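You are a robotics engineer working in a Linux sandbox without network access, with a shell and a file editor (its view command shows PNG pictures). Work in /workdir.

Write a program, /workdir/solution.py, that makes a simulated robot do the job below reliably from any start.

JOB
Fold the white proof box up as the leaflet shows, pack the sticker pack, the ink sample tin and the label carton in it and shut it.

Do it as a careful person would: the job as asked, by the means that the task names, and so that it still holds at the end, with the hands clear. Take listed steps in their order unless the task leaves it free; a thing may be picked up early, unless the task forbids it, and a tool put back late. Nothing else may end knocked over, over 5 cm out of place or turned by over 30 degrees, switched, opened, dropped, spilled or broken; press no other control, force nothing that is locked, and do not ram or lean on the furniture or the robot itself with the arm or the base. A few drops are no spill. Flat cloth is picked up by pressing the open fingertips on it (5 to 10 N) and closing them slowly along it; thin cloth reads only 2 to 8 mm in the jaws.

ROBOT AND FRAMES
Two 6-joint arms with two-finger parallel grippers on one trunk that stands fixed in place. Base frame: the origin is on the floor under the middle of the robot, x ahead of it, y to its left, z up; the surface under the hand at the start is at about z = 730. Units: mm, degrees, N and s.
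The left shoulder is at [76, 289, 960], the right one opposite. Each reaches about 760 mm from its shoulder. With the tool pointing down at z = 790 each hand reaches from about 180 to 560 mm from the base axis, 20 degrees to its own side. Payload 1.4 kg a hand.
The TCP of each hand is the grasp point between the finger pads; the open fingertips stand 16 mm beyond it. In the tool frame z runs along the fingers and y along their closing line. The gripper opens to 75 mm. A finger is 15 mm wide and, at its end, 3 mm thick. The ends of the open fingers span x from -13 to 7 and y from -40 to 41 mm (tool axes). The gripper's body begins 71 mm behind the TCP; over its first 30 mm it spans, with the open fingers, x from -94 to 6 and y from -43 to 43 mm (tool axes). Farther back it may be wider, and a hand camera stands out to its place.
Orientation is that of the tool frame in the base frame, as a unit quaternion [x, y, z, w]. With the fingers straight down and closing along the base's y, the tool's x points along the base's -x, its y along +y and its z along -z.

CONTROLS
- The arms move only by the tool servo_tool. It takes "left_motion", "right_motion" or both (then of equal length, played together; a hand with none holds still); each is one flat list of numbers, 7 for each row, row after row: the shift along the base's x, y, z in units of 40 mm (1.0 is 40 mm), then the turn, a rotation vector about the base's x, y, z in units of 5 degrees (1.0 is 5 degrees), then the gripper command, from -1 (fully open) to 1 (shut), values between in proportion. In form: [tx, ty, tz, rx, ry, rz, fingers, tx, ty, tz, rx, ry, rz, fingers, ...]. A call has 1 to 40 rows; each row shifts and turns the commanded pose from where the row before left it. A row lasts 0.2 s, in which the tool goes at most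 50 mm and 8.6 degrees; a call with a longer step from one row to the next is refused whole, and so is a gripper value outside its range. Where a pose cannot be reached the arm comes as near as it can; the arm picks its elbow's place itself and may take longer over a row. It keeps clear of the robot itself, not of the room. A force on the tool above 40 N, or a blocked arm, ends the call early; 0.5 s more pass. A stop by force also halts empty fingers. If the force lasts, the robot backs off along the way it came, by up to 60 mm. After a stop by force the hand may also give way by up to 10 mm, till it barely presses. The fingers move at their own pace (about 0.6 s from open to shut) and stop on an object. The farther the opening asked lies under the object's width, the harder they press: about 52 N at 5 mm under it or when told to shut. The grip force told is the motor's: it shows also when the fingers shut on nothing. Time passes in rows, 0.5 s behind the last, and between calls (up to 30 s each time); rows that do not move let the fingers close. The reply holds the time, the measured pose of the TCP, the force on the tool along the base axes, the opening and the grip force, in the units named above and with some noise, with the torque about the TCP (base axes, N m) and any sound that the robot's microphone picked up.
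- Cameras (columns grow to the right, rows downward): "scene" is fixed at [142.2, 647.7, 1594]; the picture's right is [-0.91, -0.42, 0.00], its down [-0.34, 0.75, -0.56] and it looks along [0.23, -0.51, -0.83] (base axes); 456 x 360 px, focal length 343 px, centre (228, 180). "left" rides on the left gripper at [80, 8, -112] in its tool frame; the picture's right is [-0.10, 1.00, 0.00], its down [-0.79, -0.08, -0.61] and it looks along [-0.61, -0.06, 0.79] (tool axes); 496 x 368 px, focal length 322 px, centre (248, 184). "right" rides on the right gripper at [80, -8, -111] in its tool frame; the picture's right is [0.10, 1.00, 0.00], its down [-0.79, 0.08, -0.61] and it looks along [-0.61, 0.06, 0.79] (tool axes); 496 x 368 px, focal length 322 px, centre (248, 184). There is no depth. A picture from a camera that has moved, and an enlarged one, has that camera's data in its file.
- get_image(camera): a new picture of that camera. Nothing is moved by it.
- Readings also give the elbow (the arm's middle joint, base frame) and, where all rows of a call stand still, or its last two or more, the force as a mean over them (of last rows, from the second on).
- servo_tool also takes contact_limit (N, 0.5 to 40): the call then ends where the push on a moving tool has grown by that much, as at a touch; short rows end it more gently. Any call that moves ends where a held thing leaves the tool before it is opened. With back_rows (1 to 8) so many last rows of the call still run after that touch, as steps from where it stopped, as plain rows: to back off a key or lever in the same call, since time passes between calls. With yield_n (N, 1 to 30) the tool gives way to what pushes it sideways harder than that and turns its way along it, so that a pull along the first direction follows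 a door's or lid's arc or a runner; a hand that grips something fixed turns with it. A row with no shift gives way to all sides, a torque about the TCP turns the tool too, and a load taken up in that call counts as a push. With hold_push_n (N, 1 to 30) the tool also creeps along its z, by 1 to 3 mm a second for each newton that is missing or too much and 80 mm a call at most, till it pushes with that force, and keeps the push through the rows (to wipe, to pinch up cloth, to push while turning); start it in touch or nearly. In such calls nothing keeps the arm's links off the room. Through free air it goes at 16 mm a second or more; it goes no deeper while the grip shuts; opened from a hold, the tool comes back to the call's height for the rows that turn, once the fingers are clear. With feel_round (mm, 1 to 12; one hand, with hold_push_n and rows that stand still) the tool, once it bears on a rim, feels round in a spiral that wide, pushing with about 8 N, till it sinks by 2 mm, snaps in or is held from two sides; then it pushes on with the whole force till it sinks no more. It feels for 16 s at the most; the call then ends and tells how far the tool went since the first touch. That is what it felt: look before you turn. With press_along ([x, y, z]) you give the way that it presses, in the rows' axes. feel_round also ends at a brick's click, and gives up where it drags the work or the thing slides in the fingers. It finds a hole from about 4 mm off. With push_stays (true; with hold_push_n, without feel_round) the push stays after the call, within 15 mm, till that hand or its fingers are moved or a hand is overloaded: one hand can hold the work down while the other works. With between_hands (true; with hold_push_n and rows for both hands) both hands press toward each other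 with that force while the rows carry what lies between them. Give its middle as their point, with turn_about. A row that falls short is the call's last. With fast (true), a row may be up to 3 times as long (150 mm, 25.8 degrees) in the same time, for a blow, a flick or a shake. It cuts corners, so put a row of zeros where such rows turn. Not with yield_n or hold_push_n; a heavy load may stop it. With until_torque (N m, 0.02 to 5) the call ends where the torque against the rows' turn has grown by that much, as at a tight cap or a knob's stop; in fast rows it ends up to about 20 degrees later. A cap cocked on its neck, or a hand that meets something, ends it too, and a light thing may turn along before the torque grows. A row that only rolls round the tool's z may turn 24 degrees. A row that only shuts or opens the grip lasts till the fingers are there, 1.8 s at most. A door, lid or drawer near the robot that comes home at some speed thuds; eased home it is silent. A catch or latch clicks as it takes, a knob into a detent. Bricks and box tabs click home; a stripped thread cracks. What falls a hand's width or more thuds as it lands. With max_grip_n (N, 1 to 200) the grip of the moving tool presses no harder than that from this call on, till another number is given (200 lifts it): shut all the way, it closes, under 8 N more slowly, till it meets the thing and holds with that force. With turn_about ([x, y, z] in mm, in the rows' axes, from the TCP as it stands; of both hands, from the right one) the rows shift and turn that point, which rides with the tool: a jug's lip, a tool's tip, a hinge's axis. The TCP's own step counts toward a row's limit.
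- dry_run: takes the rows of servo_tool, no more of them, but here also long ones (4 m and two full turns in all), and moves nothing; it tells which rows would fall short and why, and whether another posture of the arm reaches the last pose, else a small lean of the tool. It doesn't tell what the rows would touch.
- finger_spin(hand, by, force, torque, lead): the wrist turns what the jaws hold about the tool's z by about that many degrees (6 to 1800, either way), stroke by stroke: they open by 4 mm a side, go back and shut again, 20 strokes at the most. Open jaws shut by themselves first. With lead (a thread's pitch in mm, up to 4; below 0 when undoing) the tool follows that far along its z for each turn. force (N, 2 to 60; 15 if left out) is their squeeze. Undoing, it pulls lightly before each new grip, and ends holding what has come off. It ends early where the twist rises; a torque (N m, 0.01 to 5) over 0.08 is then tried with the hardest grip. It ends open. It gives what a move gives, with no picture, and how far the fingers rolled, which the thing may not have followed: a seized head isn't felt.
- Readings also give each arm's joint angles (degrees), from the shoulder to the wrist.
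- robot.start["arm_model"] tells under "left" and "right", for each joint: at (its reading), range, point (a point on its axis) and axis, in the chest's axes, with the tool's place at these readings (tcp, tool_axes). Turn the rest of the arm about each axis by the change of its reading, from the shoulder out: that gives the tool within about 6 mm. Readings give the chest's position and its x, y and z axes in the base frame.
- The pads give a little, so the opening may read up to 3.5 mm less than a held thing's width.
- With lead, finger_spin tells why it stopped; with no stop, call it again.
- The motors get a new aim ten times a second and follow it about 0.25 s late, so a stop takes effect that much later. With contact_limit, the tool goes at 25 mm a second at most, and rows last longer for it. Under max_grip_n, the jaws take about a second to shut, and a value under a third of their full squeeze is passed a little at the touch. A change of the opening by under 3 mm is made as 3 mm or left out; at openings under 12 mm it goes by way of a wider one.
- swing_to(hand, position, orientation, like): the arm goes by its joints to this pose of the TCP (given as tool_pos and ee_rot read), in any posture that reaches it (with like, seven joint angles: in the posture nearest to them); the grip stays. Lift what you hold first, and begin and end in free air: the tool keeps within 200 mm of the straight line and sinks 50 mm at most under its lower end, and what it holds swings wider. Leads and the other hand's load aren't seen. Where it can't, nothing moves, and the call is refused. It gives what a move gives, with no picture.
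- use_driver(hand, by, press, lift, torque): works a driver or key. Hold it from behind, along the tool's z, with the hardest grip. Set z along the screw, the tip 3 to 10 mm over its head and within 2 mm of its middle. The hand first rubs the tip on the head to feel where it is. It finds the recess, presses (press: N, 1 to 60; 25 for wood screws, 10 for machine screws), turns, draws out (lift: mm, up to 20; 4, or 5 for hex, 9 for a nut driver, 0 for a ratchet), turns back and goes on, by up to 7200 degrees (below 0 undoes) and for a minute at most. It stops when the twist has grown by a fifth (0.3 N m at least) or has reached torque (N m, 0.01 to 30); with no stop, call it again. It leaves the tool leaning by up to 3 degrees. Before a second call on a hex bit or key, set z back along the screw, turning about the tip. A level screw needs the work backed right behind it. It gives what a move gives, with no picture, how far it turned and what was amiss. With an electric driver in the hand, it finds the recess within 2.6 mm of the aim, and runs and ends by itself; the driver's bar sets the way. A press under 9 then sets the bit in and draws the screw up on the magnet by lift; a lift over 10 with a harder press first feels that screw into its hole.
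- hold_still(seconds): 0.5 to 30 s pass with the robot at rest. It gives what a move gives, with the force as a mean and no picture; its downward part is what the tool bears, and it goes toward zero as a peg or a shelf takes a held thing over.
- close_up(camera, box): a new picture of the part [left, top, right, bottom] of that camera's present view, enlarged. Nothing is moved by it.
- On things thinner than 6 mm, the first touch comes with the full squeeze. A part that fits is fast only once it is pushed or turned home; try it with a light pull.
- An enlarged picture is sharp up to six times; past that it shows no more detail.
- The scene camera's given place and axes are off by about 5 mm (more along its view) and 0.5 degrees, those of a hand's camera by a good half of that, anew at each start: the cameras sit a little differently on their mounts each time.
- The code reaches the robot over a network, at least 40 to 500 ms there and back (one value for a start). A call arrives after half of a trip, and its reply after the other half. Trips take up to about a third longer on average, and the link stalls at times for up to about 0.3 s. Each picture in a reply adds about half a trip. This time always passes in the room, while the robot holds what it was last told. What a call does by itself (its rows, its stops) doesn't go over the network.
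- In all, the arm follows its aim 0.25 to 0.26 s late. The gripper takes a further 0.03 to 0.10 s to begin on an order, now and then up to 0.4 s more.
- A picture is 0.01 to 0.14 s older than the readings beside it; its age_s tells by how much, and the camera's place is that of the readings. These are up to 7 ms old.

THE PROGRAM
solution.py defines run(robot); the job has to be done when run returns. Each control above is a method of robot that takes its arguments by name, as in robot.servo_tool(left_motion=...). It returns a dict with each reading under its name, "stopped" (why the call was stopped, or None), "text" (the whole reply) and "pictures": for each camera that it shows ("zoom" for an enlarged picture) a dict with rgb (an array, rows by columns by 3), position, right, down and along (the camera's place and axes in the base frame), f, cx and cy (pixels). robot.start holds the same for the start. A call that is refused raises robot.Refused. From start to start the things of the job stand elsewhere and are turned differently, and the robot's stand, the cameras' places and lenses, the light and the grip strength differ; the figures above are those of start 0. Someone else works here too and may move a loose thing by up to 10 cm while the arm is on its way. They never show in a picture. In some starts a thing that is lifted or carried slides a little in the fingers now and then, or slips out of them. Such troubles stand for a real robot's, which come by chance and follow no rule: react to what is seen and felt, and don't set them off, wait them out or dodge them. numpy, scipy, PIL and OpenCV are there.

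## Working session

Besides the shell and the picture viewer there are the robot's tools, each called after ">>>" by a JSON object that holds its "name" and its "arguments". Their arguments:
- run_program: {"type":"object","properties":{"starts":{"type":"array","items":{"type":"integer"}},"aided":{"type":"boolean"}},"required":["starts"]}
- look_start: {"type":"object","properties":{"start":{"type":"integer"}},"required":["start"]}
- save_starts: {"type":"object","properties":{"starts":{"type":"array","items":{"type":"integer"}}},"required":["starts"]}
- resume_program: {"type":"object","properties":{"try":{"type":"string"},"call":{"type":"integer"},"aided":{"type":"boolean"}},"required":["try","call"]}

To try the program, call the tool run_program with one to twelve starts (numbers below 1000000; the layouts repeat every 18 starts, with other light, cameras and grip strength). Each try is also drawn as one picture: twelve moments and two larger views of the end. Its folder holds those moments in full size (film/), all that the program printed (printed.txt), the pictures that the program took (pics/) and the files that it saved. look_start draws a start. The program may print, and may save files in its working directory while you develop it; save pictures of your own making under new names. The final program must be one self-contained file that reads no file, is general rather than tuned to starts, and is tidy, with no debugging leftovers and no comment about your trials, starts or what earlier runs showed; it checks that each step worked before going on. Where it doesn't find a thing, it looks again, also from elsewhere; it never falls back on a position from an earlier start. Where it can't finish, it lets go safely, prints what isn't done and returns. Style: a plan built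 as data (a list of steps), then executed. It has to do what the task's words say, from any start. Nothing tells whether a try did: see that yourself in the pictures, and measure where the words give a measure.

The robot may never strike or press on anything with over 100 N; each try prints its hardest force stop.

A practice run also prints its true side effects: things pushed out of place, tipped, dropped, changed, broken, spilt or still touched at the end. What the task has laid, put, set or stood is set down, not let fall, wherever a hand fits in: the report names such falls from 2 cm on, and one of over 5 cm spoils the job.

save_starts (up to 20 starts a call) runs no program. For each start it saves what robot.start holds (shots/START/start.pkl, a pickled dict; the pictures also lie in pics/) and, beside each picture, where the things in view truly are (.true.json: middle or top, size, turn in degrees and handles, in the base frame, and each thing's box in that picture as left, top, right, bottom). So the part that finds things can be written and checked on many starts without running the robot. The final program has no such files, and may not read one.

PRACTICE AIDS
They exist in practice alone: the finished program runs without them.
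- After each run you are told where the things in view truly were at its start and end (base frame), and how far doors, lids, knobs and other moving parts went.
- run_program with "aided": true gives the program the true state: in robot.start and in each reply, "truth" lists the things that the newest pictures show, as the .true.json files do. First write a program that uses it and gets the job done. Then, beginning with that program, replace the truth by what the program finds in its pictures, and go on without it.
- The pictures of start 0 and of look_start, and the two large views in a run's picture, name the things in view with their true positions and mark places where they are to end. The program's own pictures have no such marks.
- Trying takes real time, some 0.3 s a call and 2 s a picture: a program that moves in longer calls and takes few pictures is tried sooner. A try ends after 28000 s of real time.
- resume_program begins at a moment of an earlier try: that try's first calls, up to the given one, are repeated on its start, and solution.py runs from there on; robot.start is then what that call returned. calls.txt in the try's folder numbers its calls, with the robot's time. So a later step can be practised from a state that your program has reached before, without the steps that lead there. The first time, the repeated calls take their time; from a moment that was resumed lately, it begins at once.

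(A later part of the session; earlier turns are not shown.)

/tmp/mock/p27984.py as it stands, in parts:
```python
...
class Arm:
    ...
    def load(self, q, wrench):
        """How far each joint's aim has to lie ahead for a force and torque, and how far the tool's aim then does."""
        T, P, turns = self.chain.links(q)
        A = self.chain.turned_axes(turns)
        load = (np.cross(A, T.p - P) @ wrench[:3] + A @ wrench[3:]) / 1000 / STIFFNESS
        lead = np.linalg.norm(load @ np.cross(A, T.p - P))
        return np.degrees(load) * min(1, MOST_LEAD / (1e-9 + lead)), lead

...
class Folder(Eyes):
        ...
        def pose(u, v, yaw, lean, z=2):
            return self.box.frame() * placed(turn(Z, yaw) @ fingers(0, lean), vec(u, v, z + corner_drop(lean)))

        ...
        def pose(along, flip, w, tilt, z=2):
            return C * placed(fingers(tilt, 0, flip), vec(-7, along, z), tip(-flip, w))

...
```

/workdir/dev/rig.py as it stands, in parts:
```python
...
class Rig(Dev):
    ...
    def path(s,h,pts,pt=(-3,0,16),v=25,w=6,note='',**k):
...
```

View /tmp/e1.png

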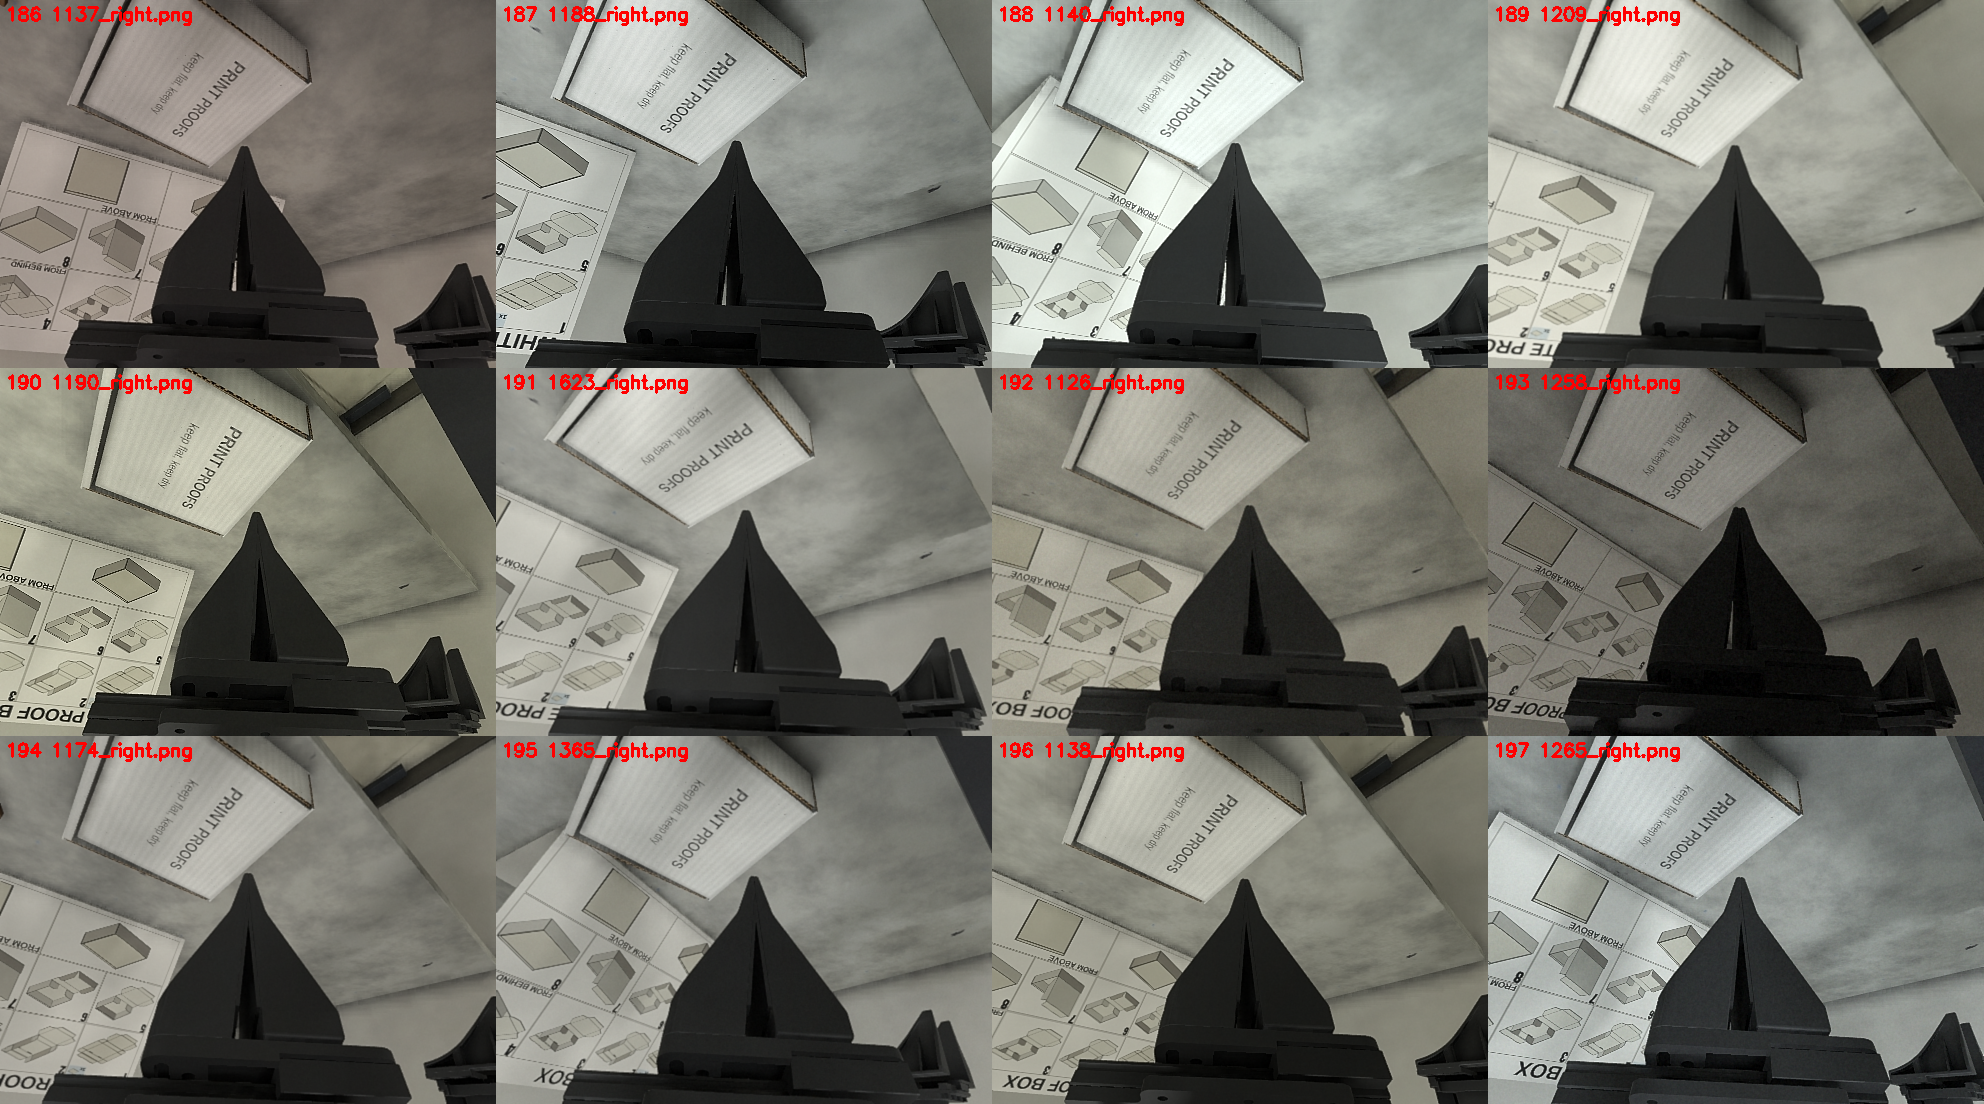

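View /tmp/e2.png

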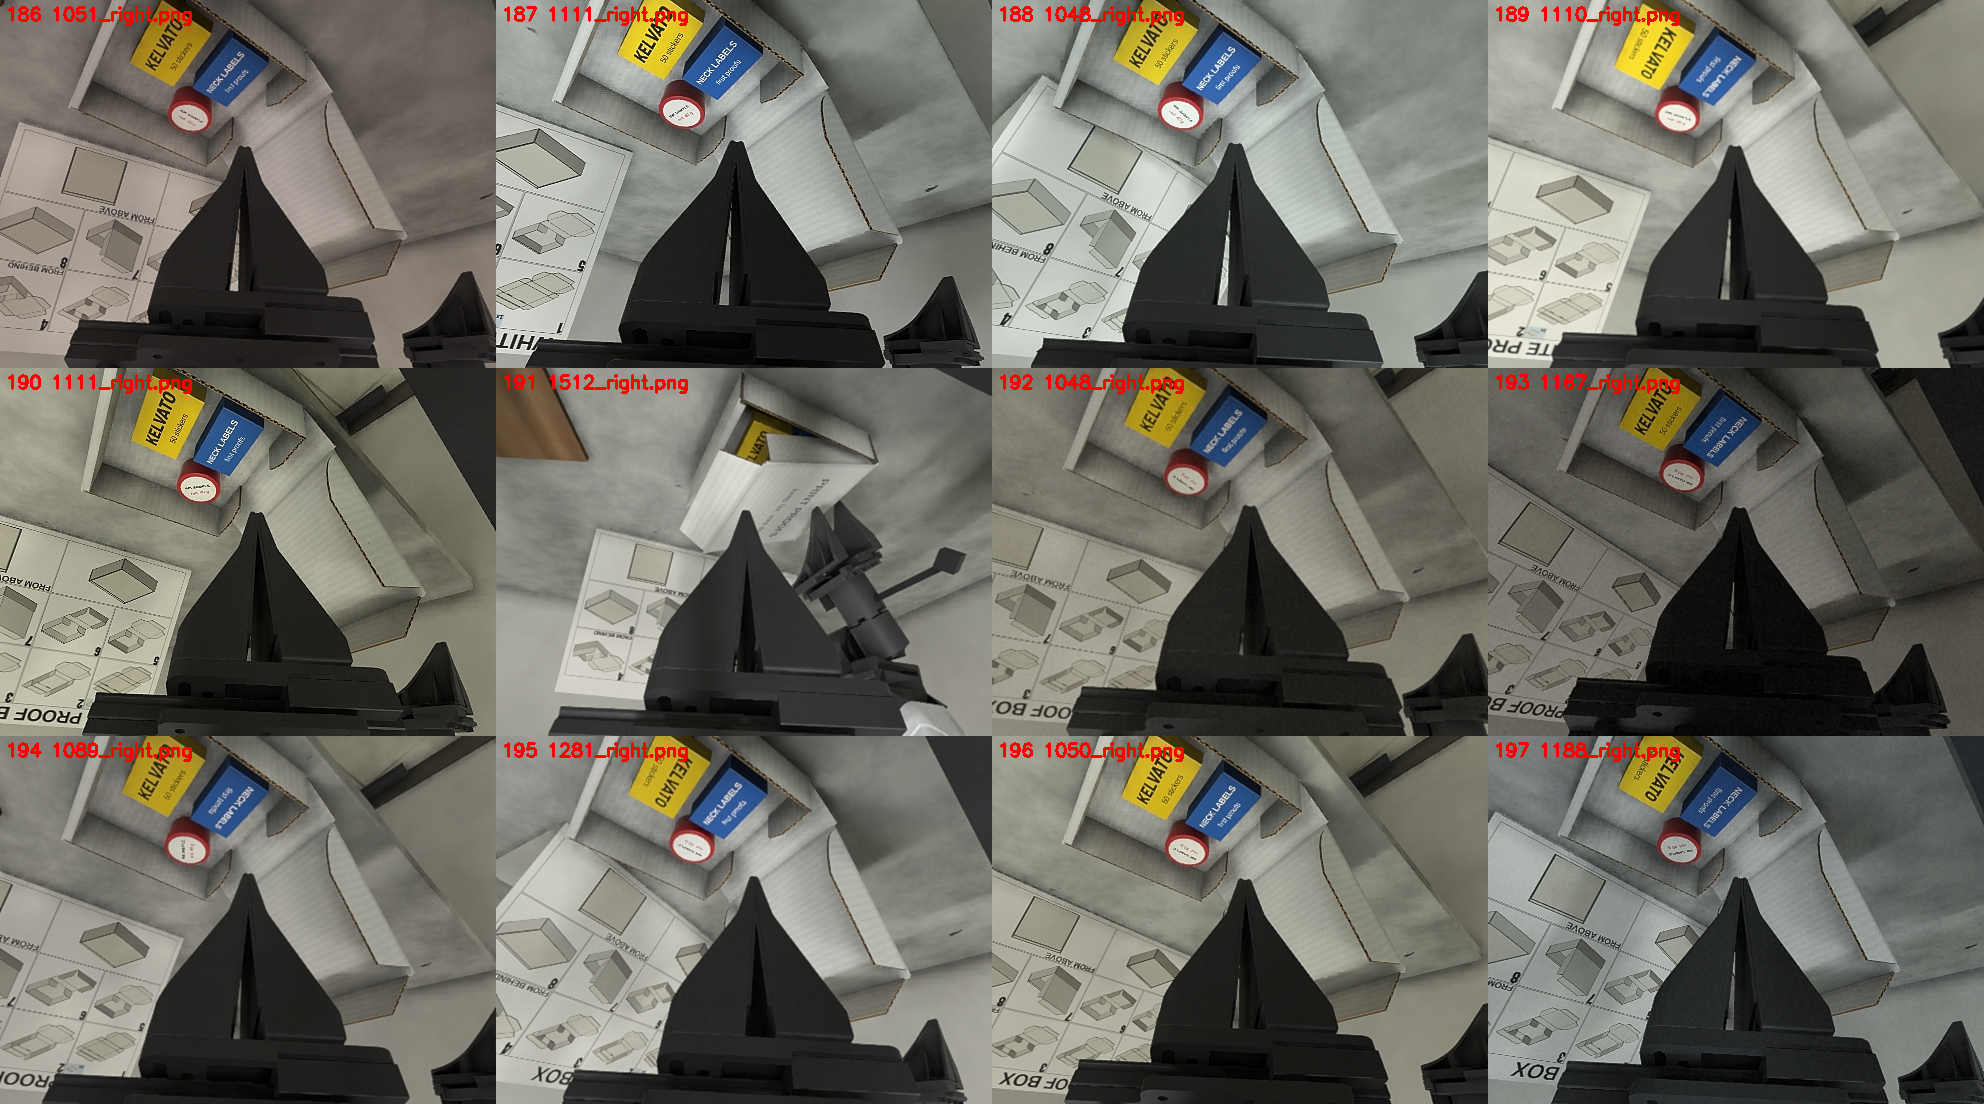

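```bash
cd /workdir; cat dev/cs.py; ls runs/116_start191/pics/*.png | xargs -n1 basename | sort -n | tr '\n' ' '; echo; ls runs/116_start195/pics/*.png | xargs -n1 basename | sort -n | tr '\n' ' '
```

```text
"""contact sheet: cs.py RUN FROM TO"""
import sys,glob,os,cv2,numpy as np
run,a,b=sys.argv[1],int(sys.argv[2]),int(sys.argv[3])
fs=sorted((int(os.path.basename(f).split('_')[0]),f) for f in glob.glob(f'/workdir/runs/{run}/pics/*.png'))
fs=[(n,f) for n,f in fs if a<=n<=b]; print([n for n,f in fs])
s=float(sys.argv[4]) if len(sys.argv)>4 else .64; w,h=int(496*s),int(368*s); cols=int(1600//w)
ims=[]
for n,f in fs:
    im=cv2.resize(cv2.imread(f),(w,h),interpolation=cv2.INTER_AREA); cv2.putText(im,os.path.basename(f)[:-4],(4,14),0,.5,(0,255,255),1); ims.append(im)
while len(ims)%cols: ims.append(np.zeros_like(ims[0]))
cv2.imwrite('/tmp/p.png',np.vstack([np.hstack(ims[i:i+cols]) for i in range(0,len(ims),cols)]))
000_left.png 000_right.png 000_scene.png 006_right.png 011_right.png 016_right.png 020_right.png 025_right.png 030_right.png 034_right.png 039_right.png 044_right.png 049_right.png 054_right.png 059_right.png 064_right.png 069_right.png 074_right.png 078_right.png 085_left.png 090_left.png 095_left.png 100_left.png 105_left.png 110_left.png 114_left.png 119_left.png 124_left.png 129_left.png 133_left.png 138_left.png 143_left.png 159_left.png 164_left.png 184_left.png 188_left.png 206_left.png 210_left.png 225_left.png 229_left.png 238_left.png 255_left.png 259_left.png 278_left.png 282_left.png 297_left.png 301_left.png 313_left.png 317_left.png 321_left.png 325_left.png 334_left.png 355_left.png 359_left.png 383_left.png 387_left.png 407_left.png 411_left.png 431_left.png 436_left.png 453_left.png 457_left.png 491_left.png 495_left.png 542_left.png 670_left.png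 674_left.png 718_left.png 819_left.png 823_left.png 857_left.png 889_left.png 894_left.png 903_left.png 917_left.png 921_left.png 936_left.png 940_left.png 955_left.png 959_left.png 976_left.png 980_left.png 998_left.png 1002_left.png 1015_left.png 1019_left.png 1023_left.png 1037_left.png 1041_left.png 1054_left.png 1058_left.png 1075_left.png 1079_left.png 1096_left.png 1100_left.png 1117_left.png 1121_left.png 1135_left.png 1139_left.png 1152_left.png 1156_left.png 1167_left.png 1185_left.png 1189_left.png 1206_left.png 1210_left.png 1214_left.png 1218_left.png 1222_left.png 1226_left.png 1237_left.png 1256_right.png 1260_right.png 1276_right.png 1280_right.png 1284_right.png 1288_right.png 1292_right.png 1310_right.png 1314_right.png 1318_right.png 1324_right.png 1341_right.png 1345_right.png 1349_right.png 1354_right.png 1368_right.png 1372_right.png 1376_right.png 1402_right.png 1457_right.png 1461_right.png 1465_right.png 1469_right.png 1512_right.png 1563_right.png 1619_right.png 1623_right.png 
000_left.png 000_right.png 000_scene.png 006_right.png 011_right.png 015_right.png 020_right.png 025_right.png 029_right.png 034_right.png 039_right.png 044_right.png 049_right.png 053_right.png 058_right.png 062_right.png 067_right.png 072_right.png 077_right.png 083_left.png 088_left.png 093_left.png 097_left.png 102_left.png 107_left.png 112_left.png 116_left.png 121_left.png 126_left.png 131_left.png 135_left.png 140_left.png 159_left.png 163_left.png 177_left.png 181_left.png 191_left.png 208_left.png 212_left.png 221_left.png 243_left.png 247_left.png 263_left.png 268_left.png 276_left.png 291_left.png 295_left.png 312_left.png 316_left.png 326_left.png 335_left.png 343_left.png 361_left.png 366_left.png 384_left.png 388_left.png 402_left.png 406_left.png 420_left.png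 424_left.png 428_left.png 432_left.png 442_left.png 451_left.png 460_left.png 469_left.png 478_left.png 488_left.png 497_left.png 502_left.png 506_left.png 510_left.png 514_left.png 526_left.png 546_left.png 550_left.png 573_left.png 577_left.png 600_left.png 604_left.png 625_left.png 629_left.png 644_left.png 648_left.png 658_left.png 695_left.png 699_left.png 756_left.png 760_left.png 822_left.png 856_left.png 860_left.png 875_left.png 880_left.png 894_left.png 898_left.png 915_left.png 919_left.png 937_left.png 941_left.png 954_left.png 958_left.png 972_left.png 976_left.png 989_left.png 993_left.png 1010_left.png 1014_left.png 1031_left.png 1035_left.png 1047_left.png 1051_left.png 1061_left.png 1066_left.png 1077_left.png 1094_left.png 1098_left.png 1112_left.png 1116_left.png 1120_left.png 1124_left.png 1129_left.png 1133_left.png 1143_left.png 1163_right.png 1167_right.png 1185_right.png 1189_right.png 1193_right.png 1197_right.png 1201_right.png 1217_right.png 1221_right.png 1225_right.png 1231_right.png 1246_right.png 1250_right.png 1254_right.png 1258_right.png 1273_right.png 1277_right.png 1281_right.png 1312_right.png 1361_right.png 1365_right.png 
```

```bash
cd /workdir; python3 dev/cs.py 116_start191 1368 1700 .8; cp /tmp/p.png /tmp/e1.png; python3 dev/cs.py 116_start195 402 550 .64; cp /tmp/p.png /tmp/e2.png
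```

```text
[1368, 1372, 1376, 1402, 1457, 1461, 1465, 1469, 1512, 1563, 1619, 1623]
[402, 406, 420, 424, 428, 432, 442, 451, 460, 469, 478, 488, 497, 502, 506, 510, 514, 526, 546, 550]
```

View /tmp/e1.png

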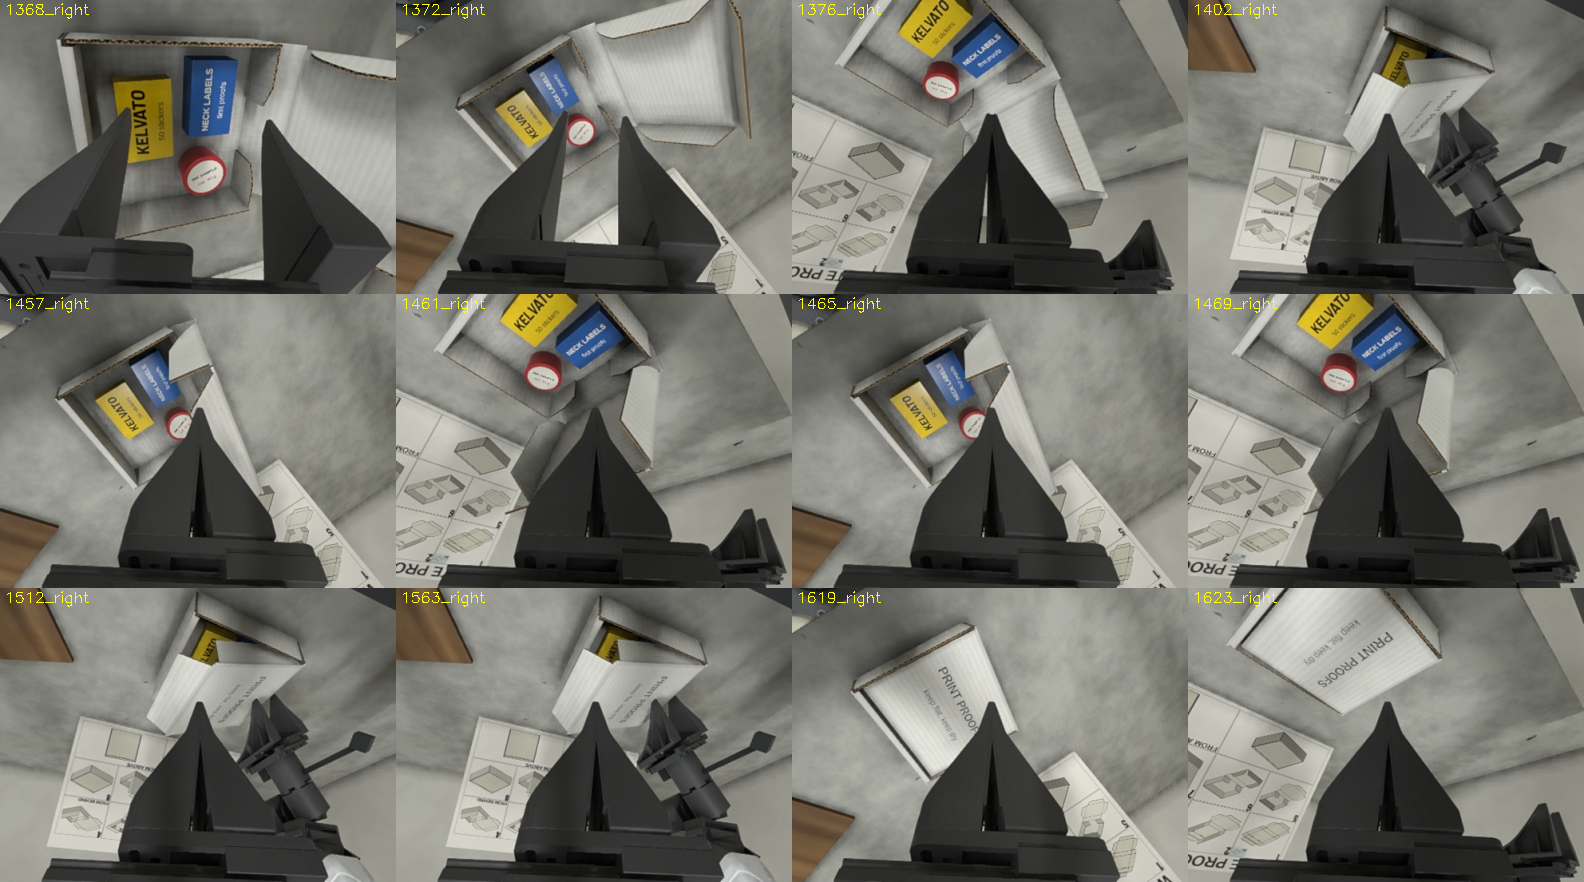

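View /tmp/e2.png

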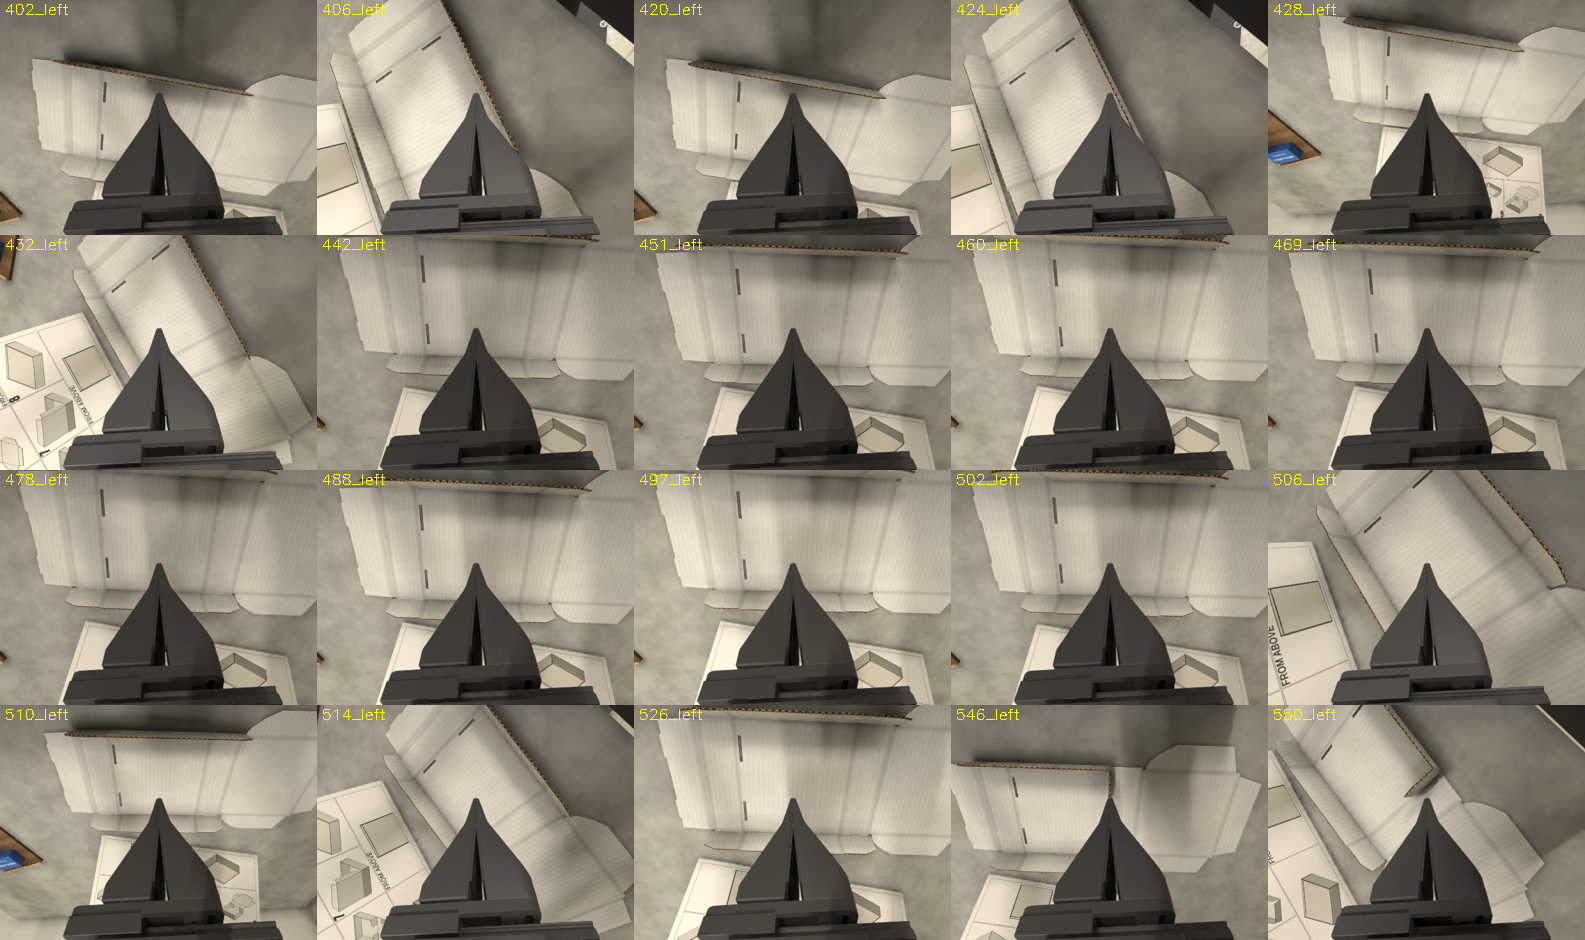

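```bash
cd /workdir; cat dev/x_shut2.py; echo ------; cat dev/x_all3.py; echo -----; cat dev/h.sh; for d in runs/116_start*; do echo -n "$d: "; ls $d/pics/*_right.png | xargs -n1 basename | sort -n | tail -7 | tr '\n' ' '; echo; done
```

```text
def run(robot): drive(P,robot,go,[('111_start151',989),('111_start161',1000),('110_start136',1077),('111_start151',1096),('111_start153',1061),('111_start149',1270)])
def go(j,tap):
    settle,sight_lid,tuck=Job.settle,Job.sight_lid,Job.tuck_flap
    def note(j,what):
        tap.get_image(camera='right'); A=tap.angles(); B=j.box.frame().inv(); l,r=j.arms; e=tap.pose()
        e='' if e is None else 'e%.0f'%(e+j.gauge-j.box.pose)[1]
        f,b,R=B(l.true()(tip(-1,l.opening)))[1:],B(l.true()(tip(1,l.opening)))[1:],B(r.true()(tip()))[1:]
        W,L,F=(A.get(k,np.nan) for k in('back wall','lid','lid flap'))
        end=86.5+1.5j+49.9*cis(W)+163.1*cis(W+L)
        tap.say(f'# {what} f{f[0]:.0f},{f[1]:.0f} r{b[0]:.0f} {e} R{R[0]:.0f},{R[1]:.0f} d{(end.imag-R[1])/-sin(W+L+F):.0f} lid{j.box.angle["lid"]:.0f} W{W:.0f} T{W+L-90:.0f} F{F:.0f}')
    def settle2(j,arm,*p,**k):
        settle(j,arm,*p,**k)
        if k.get('gain')==.6: note(j,'')
    def sight2(j,arm,*p):
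        try: return sight_lid(j,arm,*p)
        finally: note(j,f'SIGHT fl{j.box.angle["lid flap"]:.0f}')
    Job.settle,Job.sight_lid=settle2,sight2
    steps(P,j,tap,11); note(j,'END')
------
def run(robot): drive(P,robot,go)
def go(j,tap):
    settle,let_go,spot,wait,hold,lower,sight_lid=Job.settle,Job.let_go,Job.spot_item,Job.wait,Job.hold_front,Job.lower_lid,Job.sight_lid
    first=tap.truth['white proof box']['centre'] if 'white proof box' in tap.truth else (0,0)
    def where(j):
        B=j.box.frame().inv(); l,r=j.arms
        return f"{B(l.true()(tip(-1,l.opening)))[1:]}{B(l.true()(tip(1,l.opening)))[1:]} R{B(r.true()(tip()))[1:]} w{r.opening} lid{j.box.angle['lid']:.0f}"
    def settle2(j,arm,*p,**k):
        settle(j,arm,*p,**k)
        if k.get('gain')==.5 and sys._getframe(2).f_code.co_name=='roll_front':
            C=j.box.crease('front wall').inv(); T=arm.true(); a,b=sorted((C(T(tip(s,arm.opening)))[[0,2]] for s in(1,-1)),key=lambda p:p[0])
            truth(j,tap,j.right,f'{a}{b} m{arm.miss(p[0]):.0f}','FW WT IW LS LFE')
        if k.get('gain')==.6 or sys._getframe(2).f_code.co_name=='lower_lid' and sys._getframe(1).f_code.co_name=='track': truth(j,tap,j.right,where(j),'BW LID FL')
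    def let_go2(j,arm,*p):
        if sys._getframe(1).f_code.co_name in('lock_front','press_top') and arm is j.left and j.box.angle['front wall']>30: truth(j,tap,j.right,f'w{j.right.opening} z{j.front_spot(j.right)[1]:.0f} c{j.sounds.count("click")}','FW WT IW LS')
        let_go(j,arm,*p)
    def spot2(j,name,*p):
        r=spot(j,name,*p); t=tap.truth.get(name) if name in tap.fresh else None
        c=None if t is None else np.array(t.get('middle',t.get('centre')))[:2]+j.gauge[:2]
        if r: tap.say('  spot',tap.n,name[:5],r,j.items[name],'' if c is None else f'err{j.items[name][:2]-c} in{j.box.frame().inv()((*c,0))[:2]}')
        return r
    def wait2(j,s):
        wait(j,s)
        if sys._getframe(1).f_code.co_name in('swing_lid','lower_lid'): truth(j,tap,j.right,where(j),'BW LID FL')
    count=[0]
    def hold2(j,arm):
        off=0; hold(j,arm)
        truth(j,tap,j.right,f'HOLD off{off} {j.front} '+where(j),'BW LID FL')
    hold2.reach=hold.reach
    def sight2(j,arm,angle):
        try: sight_lid(j,arm,angle)
        finally: truth(j,tap,j.right,f'SIGHT felt{angle:.0f} '+where(j),'BW LID FL')
    Job.wait,Job.hold_front,Job.sight_lid=wait2,hold2,sight2
    Job.settle,Job.let_go,Job.spot_item=settle2,let_go2,spot2
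    steps(P,j,tap,0)
-----
#!/bin/bash
# h.sh RUN...  the '#' notes of runs, in one line each
for r in "$@"; do for d in /workdir/runs/${r}_*; do echo "$(basename $d): $(grep -h '^#\|PRINT\|Error' $d/log.txt | sed 's/^# */|/' | tr '\n' ' ')"; done; done
runs/116_start186: 1025_right.png 1043_right.png 1047_right.png 1051_right.png 1083_right.png 1133_right.png 1137_right.png 
runs/116_start187: 1086_right.png 1103_right.png 1107_right.png 1111_right.png 1140_right.png 1184_right.png 1188_right.png 
runs/116_start188: 1022_right.png 1040_right.png 1044_right.png 1048_right.png 1082_right.png 1136_right.png 1140_right.png 
runs/116_start189: 1088_right.png 1102_right.png 1106_right.png 1110_right.png 1144_right.png 1205_right.png 1209_right.png 
runs/116_start190: 1085_right.png 1102_right.png 1107_right.png 1111_right.png 1137_right.png 1186_right.png 1190_right.png 
runs/116_start191: 1461_right.png 1465_right.png 1469_right.png 1512_right.png 1563_right.png 1619_right.png 1623_right.png 
runs/116_start192: 1025_right.png 1040_right.png 1044_right.png 1048_right.png 1080_right.png 1122_right.png 1126_right.png 
runs/116_start193: 1142_right.png 1159_right.png 1163_right.png 1167_right.png 1200_right.png 1253_right.png 1258_right.png 
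runs/116_start194: 1066_right.png 1081_right.png 1085_right.png 1089_right.png 1121_right.png 1169_right.png 1174_right.png 
runs/116_start195: 1258_right.png 1273_right.png 1277_right.png 1281_right.png 1312_right.png 1361_right.png 1365_right.png 
runs/116_start196: 1026_right.png 1042_right.png 1046_right.png 1050_right.png 1081_right.png 1134_right.png 1138_right.png 
runs/116_start197: 1169_right.png 1180_right.png 1184_right.png 1188_right.png 1215_right.png 1261_right.png 1265_right.png 
```

```bash
cd /workdir; cat > /tmp/lay.py <<'E'
import sys; sys.path.insert(0,'/workdir/dev')
import offline,pickle,glob,numpy as np
P=offline.P
np.set_printoptions(precision=0,suppress=True,linewidth=200)
for s in range(18):
    try: d,t=pickle.load(open(f'/workdir/dev/states/{s}.pkl','rb'))
    except Exception as e: print(s,e); continue
    L=d['leaflet']; low=L[L[:,2]<745]; B=d['board']
    print(s,'edge%.0f wall%.0f'%(d['edge'],d['wall']),'box',d['box'].pose,'leaf',low[:,:2].min(0),low[:,:2].max(0),'board',B[:,:2].mean(0),'| rel box%.0f leaf%.0f board%.0f'%(d['box'].pose[0]-d['edge'],low[:,0].min()-d['edge'],B[:,0].mean()-d['edge']))
print(d.keys())
E
python3 /tmp/lay.py; cat src/4b_survey.py
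```

```text
0 edge208 wall630 box [351. 163.  32.] leaf [ 601. -110.] [628. 310.] board [ 473. -177.] | rel box143 leaf393 board265
1 edge188 wall630 box [355. 172. -17.] leaf [ 556. -145.] [650. 296.] board [ 373. -265.] | rel box166 leaf368 board185
2 edge139 wall630 box [310.  92. -19.] leaf [529. -56.] [634. 382.] board [ 392. -233.] | rel box171 leaf390 board253
3 edge358 wall630 box [512. 134. -33.] leaf [741. -29.] [806. 417.] board [ 552. -260.] | rel box154 leaf383 board194
4 edge298 wall630 box [446. 152.  -9.] leaf [669.  11.] [733. 456.] board [ 646. -204.] | rel box148 leaf371 board348
5 edge206 wall630 box [414. 105. -24.] leaf [575. -97.] [652. 346.] board [ 449. -250.] | rel box207 leaf369 board242
6 edge152 wall630 box [367. 137.  -0.] leaf [509. -24.] [643. 406.] board [ 432. -217.] | rel box214 leaf357 board279
7 edge188 wall630 box [367.  83. -11.] leaf [ 561. -301.] [655. 139.] board [ 352. -356.] | rel box179 leaf373 board163
8 edge148 wall638 box [418. 292.   5.] leaf [540. -19.] [599. 427.] board [ 389. -490.] | rel box270 leaf392 board241
9 edge304 wall630 box [477. 149. -15.] leaf [ 696. -216.] [761. 199.] board [ 471. -309.] | rel box173 leaf392 board167
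10 edge265 wall630 box [395. 141.   3.] leaf [ 614. -133.] [724. 304.] board [ 479. -313.] | rel box130 leaf349 board214
11 edge187 wall630 box [330.  15.   6.] leaf [ 626. -170.] [626. 250.] board [ 440. -325.] | rel box143 leaf439 board253
12 edge247 wall630 box [477. 126.  36.] leaf [ 639. -125.] [732. 315.] board [ 438. -261.] | rel box230 leaf392 board191
13 edge190 wall630 box [352.  57. -11.] leaf [566. -64.] [683. 370.] board [ 390. -258.] | rel box162 leaf376 board200
14 edge308 wall630 box [491. 164. -13.] leaf [ 689. -169.] [736. 279.] board [ 514. -172.] | rel box183 leaf381 board206
15 edge148 wall630 box [298.  74. -21.] leaf [488.  -5.] [616. 426.] board [ 473. -291.] | rel box150 leaf340 board325
16 edge301 wall630 box [455.  97. -12.] leaf [718. -60.] [730. 390.] board [ 593. -245.] | rel box154 leaf417 board292
17 [Errno 2] No such file or directory: '/workdir/dev/states/17.pkl'
dict_keys(['left', 'right', 'arms', 'box', 'things', 'sounds', 'chosen', 'failed', 'shunned', 'edge', 'wall', 'leaflet', 'board', 'items', 'gauge'])
# ---------------------------------------------------------------- seeing the table and what stands on it

BOARD_FLOOR, BOARD_RIM = TABLE + 9, TABLE + 15
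LEAFLET_HEIGHT, LEAFLET_LEAN = 270, 14
Item = namedtuple('Item', 'length width height hues saturation grip spot')     # a round one is as wide as long
ITEMS = {
    'sticker pack': Item(80, 50, 20, (41, 70), .55, 12, (-18, -30)),
    'ink sample tin': Item(52, 52, 28, (-25, 12), .3, 14, (43, 28)),
    'label carton': Item(75, 45, 26, (195, 245), .35, 7, (-33, 30)),
}


def near_blank(box, points):
    local = box.frame().inv()(points)
    return np.any([panel_at(local + 8 * vec(cos(a), sin(a), 0)) != 255 for a in range(0, 360, 45)], axis=0)


def edge_profiles(box, pictures, fans, signed):
    """For each point of these fans of lines on the table: how many pictures show an edge along the line through it."""
    profiles = np.zeros(fans.shape[:-1], np.float32)
    for picture in pictures:
        for profile, lines in zip(profiles, fans):
            profile += picture.evidence(lines[..., None, :], lines[0, 1] - lines[0, 0], np.array(signed), 3)
    return profiles * [~near_blank(box, lines) for lines in fans]


def fan(xs, y, yaws, half, step):
    """Lines on the table through each x at this y, for each of these turns from the y axis."""
    return np.float32([vec(0, y, TABLE) + xs[:, None, None] * X + np.arange(-half, half, step)[:, None] * (turn(Z, yaw) @ Y) for yaw in yaws])


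def table_edge(box, pictures):
    """How far ahead of the robot the table begins; where the trunk hides that, the table is known only under the blank's floor."""
    xs = np.arange(100, box.pose[0] - 60, 1.5)
    scores = edge_profiles(box, pictures, fan(xs, 105, np.linspace(-.9, .9, 5), 455, 8), False).sum(2).max(0)
    return xs[scores.argmax()] if scores.max() > 30 else box.pose[0] - 110


def leaflet_points(box, pictures, board):
    """Points on the face of the leaflet, which stands behind the blank and leans back."""
    yaws = np.arange(-30, 30.1, .75)
    lines = fan(np.arange(box.pose[0] + 110, 860, 2), 100, yaws, 440, 10)
    profiles = edge_profiles(box, pictures, lines, True) * (cKDTree(board[:, :2]).query(lines[..., :2], distance_upper_bound=18)[0] > 18)
    scores = uniform_filter1d(profiles, 36, axis=2).max(2)
    best = np.unravel_index(scores.argmax(), scores.shape)
    score, yaw, line, profile = scores[best], yaws[best[0]], lines[best], profiles[best]
    total = np.cumsum(profile - .15 * score)
    first, last = np.unravel_index(np.triu(total - total[:, None]).argmax(), (len(total),) * 2)
    if score < 1 or np.linalg.norm(line[last] - line[first]) < 330:
        return None
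    up = turn(Z, yaw) @ vec(sin(LEAFLET_LEAN), 0, cos(LEAFLET_LEAN))
    return np.concatenate([line[max(first - 1, 0):last + 4:3] + h * up for h in np.arange(0, LEAFLET_HEIGHT + 1, 30)])


def colours(picture):
    """Hue, saturation and value, with the camera's colour cast taken out."""
    rgb = picture.rgb.astype(np.float32)
    cast = np.median(rgb[picture.clear > 0], axis=0)
    return cv2.split(cv2.cvtColor(cv2.GaussianBlur(rgb / cast, (0, 0), .8), cv2.COLOR_RGB2HSV))


def blobs(mask):
    """The outlines of a mask's patches, the largest first."""
    outlines = cv2.findContours(np.uint8(mask), cv2.RETR_EXTERNAL, cv2.CHAIN_APPROX_NONE)[0]
    return [outline[:, 0] for outline in sorted(outlines, key=cv2.contourArea, reverse=True)]


def board_points(pictures, edge):
    """Points round the board on which the things lie."""
    grid = np.dstack(np.meshgrid(np.arange(edge - 20, 900, 3), np.arange(-600, 700, 3), BOARD_FLOOR))
    votes = 0
    for picture in pictures:
        _, saturation, value = colours(picture)
        votes = votes + sample(np.float32(np.where(saturation > .28, 1, -1) * (value > .4)), np.clip(picture.pixels(grid), -9, 999))
    for blob in blobs(tidy(votes > 0, 5, -7))[:1]:
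        corners = cv2.boxPoints(cv2.minAreaRect(np.float32(grid[blob[:, 1], blob[:, 0], :2])))
        if 25000 < cv2.contourArea(corners) < 70000:
            return np.insert(along_edges(corners.astype(float), 15), 2, BOARD_RIM, axis=1)


def item_corners(name, place):
    """The corners of an item that stands at x, y, z, turned by an angle."""
    length, width, height = ITEMS[name][:3]
    ring = [(a * length / 2, b * width / 2) for a, b in ((1, 1), (-1, 1), (-1, -1), (1, -1))] if width < length else [
        (length / 2 * cos(a), length / 2 * sin(a)) for a in range(0, 360, 15)]
    x, y, z, yaw = place
    return planar(x, y, yaw, z)([(*corner, z) for z in (height, 0) for corner in ring])


def finger_room(name, items, turned):
    """How far to stand each finger off an item, so that it goes down between that and its neighbours."""
    x, y, z, yaw = items[name]
    points = np.concatenate([along_edges(item_corners(*item), 4) for item in items.items()])
    along, across, _ = planar(x, y, yaw + turned, z).inv()(points).T
    gaps = [(side * across - ITEMS[name].width / 2)[np.abs(along) < 14] for side in (1, -1)]
    return np.clip([gap[gap > 1].min(initial=99) / 2 - 2 for gap in gaps], 2.5, 8)


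def find_item(name, picture, floor):
    """Where an item stands, from its coloured outline, and by how many millimetres that outline misses where it is in plain view."""
    height, (low, high), least = ITEMS[name][2:5]
    hue, saturation, value = colours(picture)
    ways, found = np.array([(cos(a), sin(a)) for a in range(0, 360, 15)]).T, []
    for rim in blobs(tidy(((hue - low) % 360 < high - low) & (saturation > least) & (value > .2), -3, 7))[:3]:
        extent, ends = (rim @ ways).max(0) + .8, rim[(rim @ ways).argmax(0)]
        plain = picture.clear[ends[:, 1], ends[:, 0]] > 0
        ray = picture.camera.R @ np.r_[((rim.min(0) + rim.max(0)) / 2 - picture.centre) / picture.f, 1]
        depth = (floor + height / 2 - picture.camera.p[2]) / min(ray[2], -.1)

        def misfit(x):
            beyond = ((picture.pixels(item_corners(name, (*x[:2], floor, x[2]))) @ ways).max(0) - extent) * depth / picture.f
            return np.where(plain, beyond, np.minimum(beyond, 0))
        for yaw in (0, 45, 90, 135) if len(rim) > 50 and plain.mean() > .55 else ():
            fit = least_squares(misfit, np.r_[(picture.camera.p + depth * ray)[:2], yaw], loss='soft_l1')
            found.append((np.insert(fit.x, 2, floor), np.abs(fit.fun).sum() / plain.sum()))
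    return min(found, key=lambda f: f[1], default=(None, np.inf))
```

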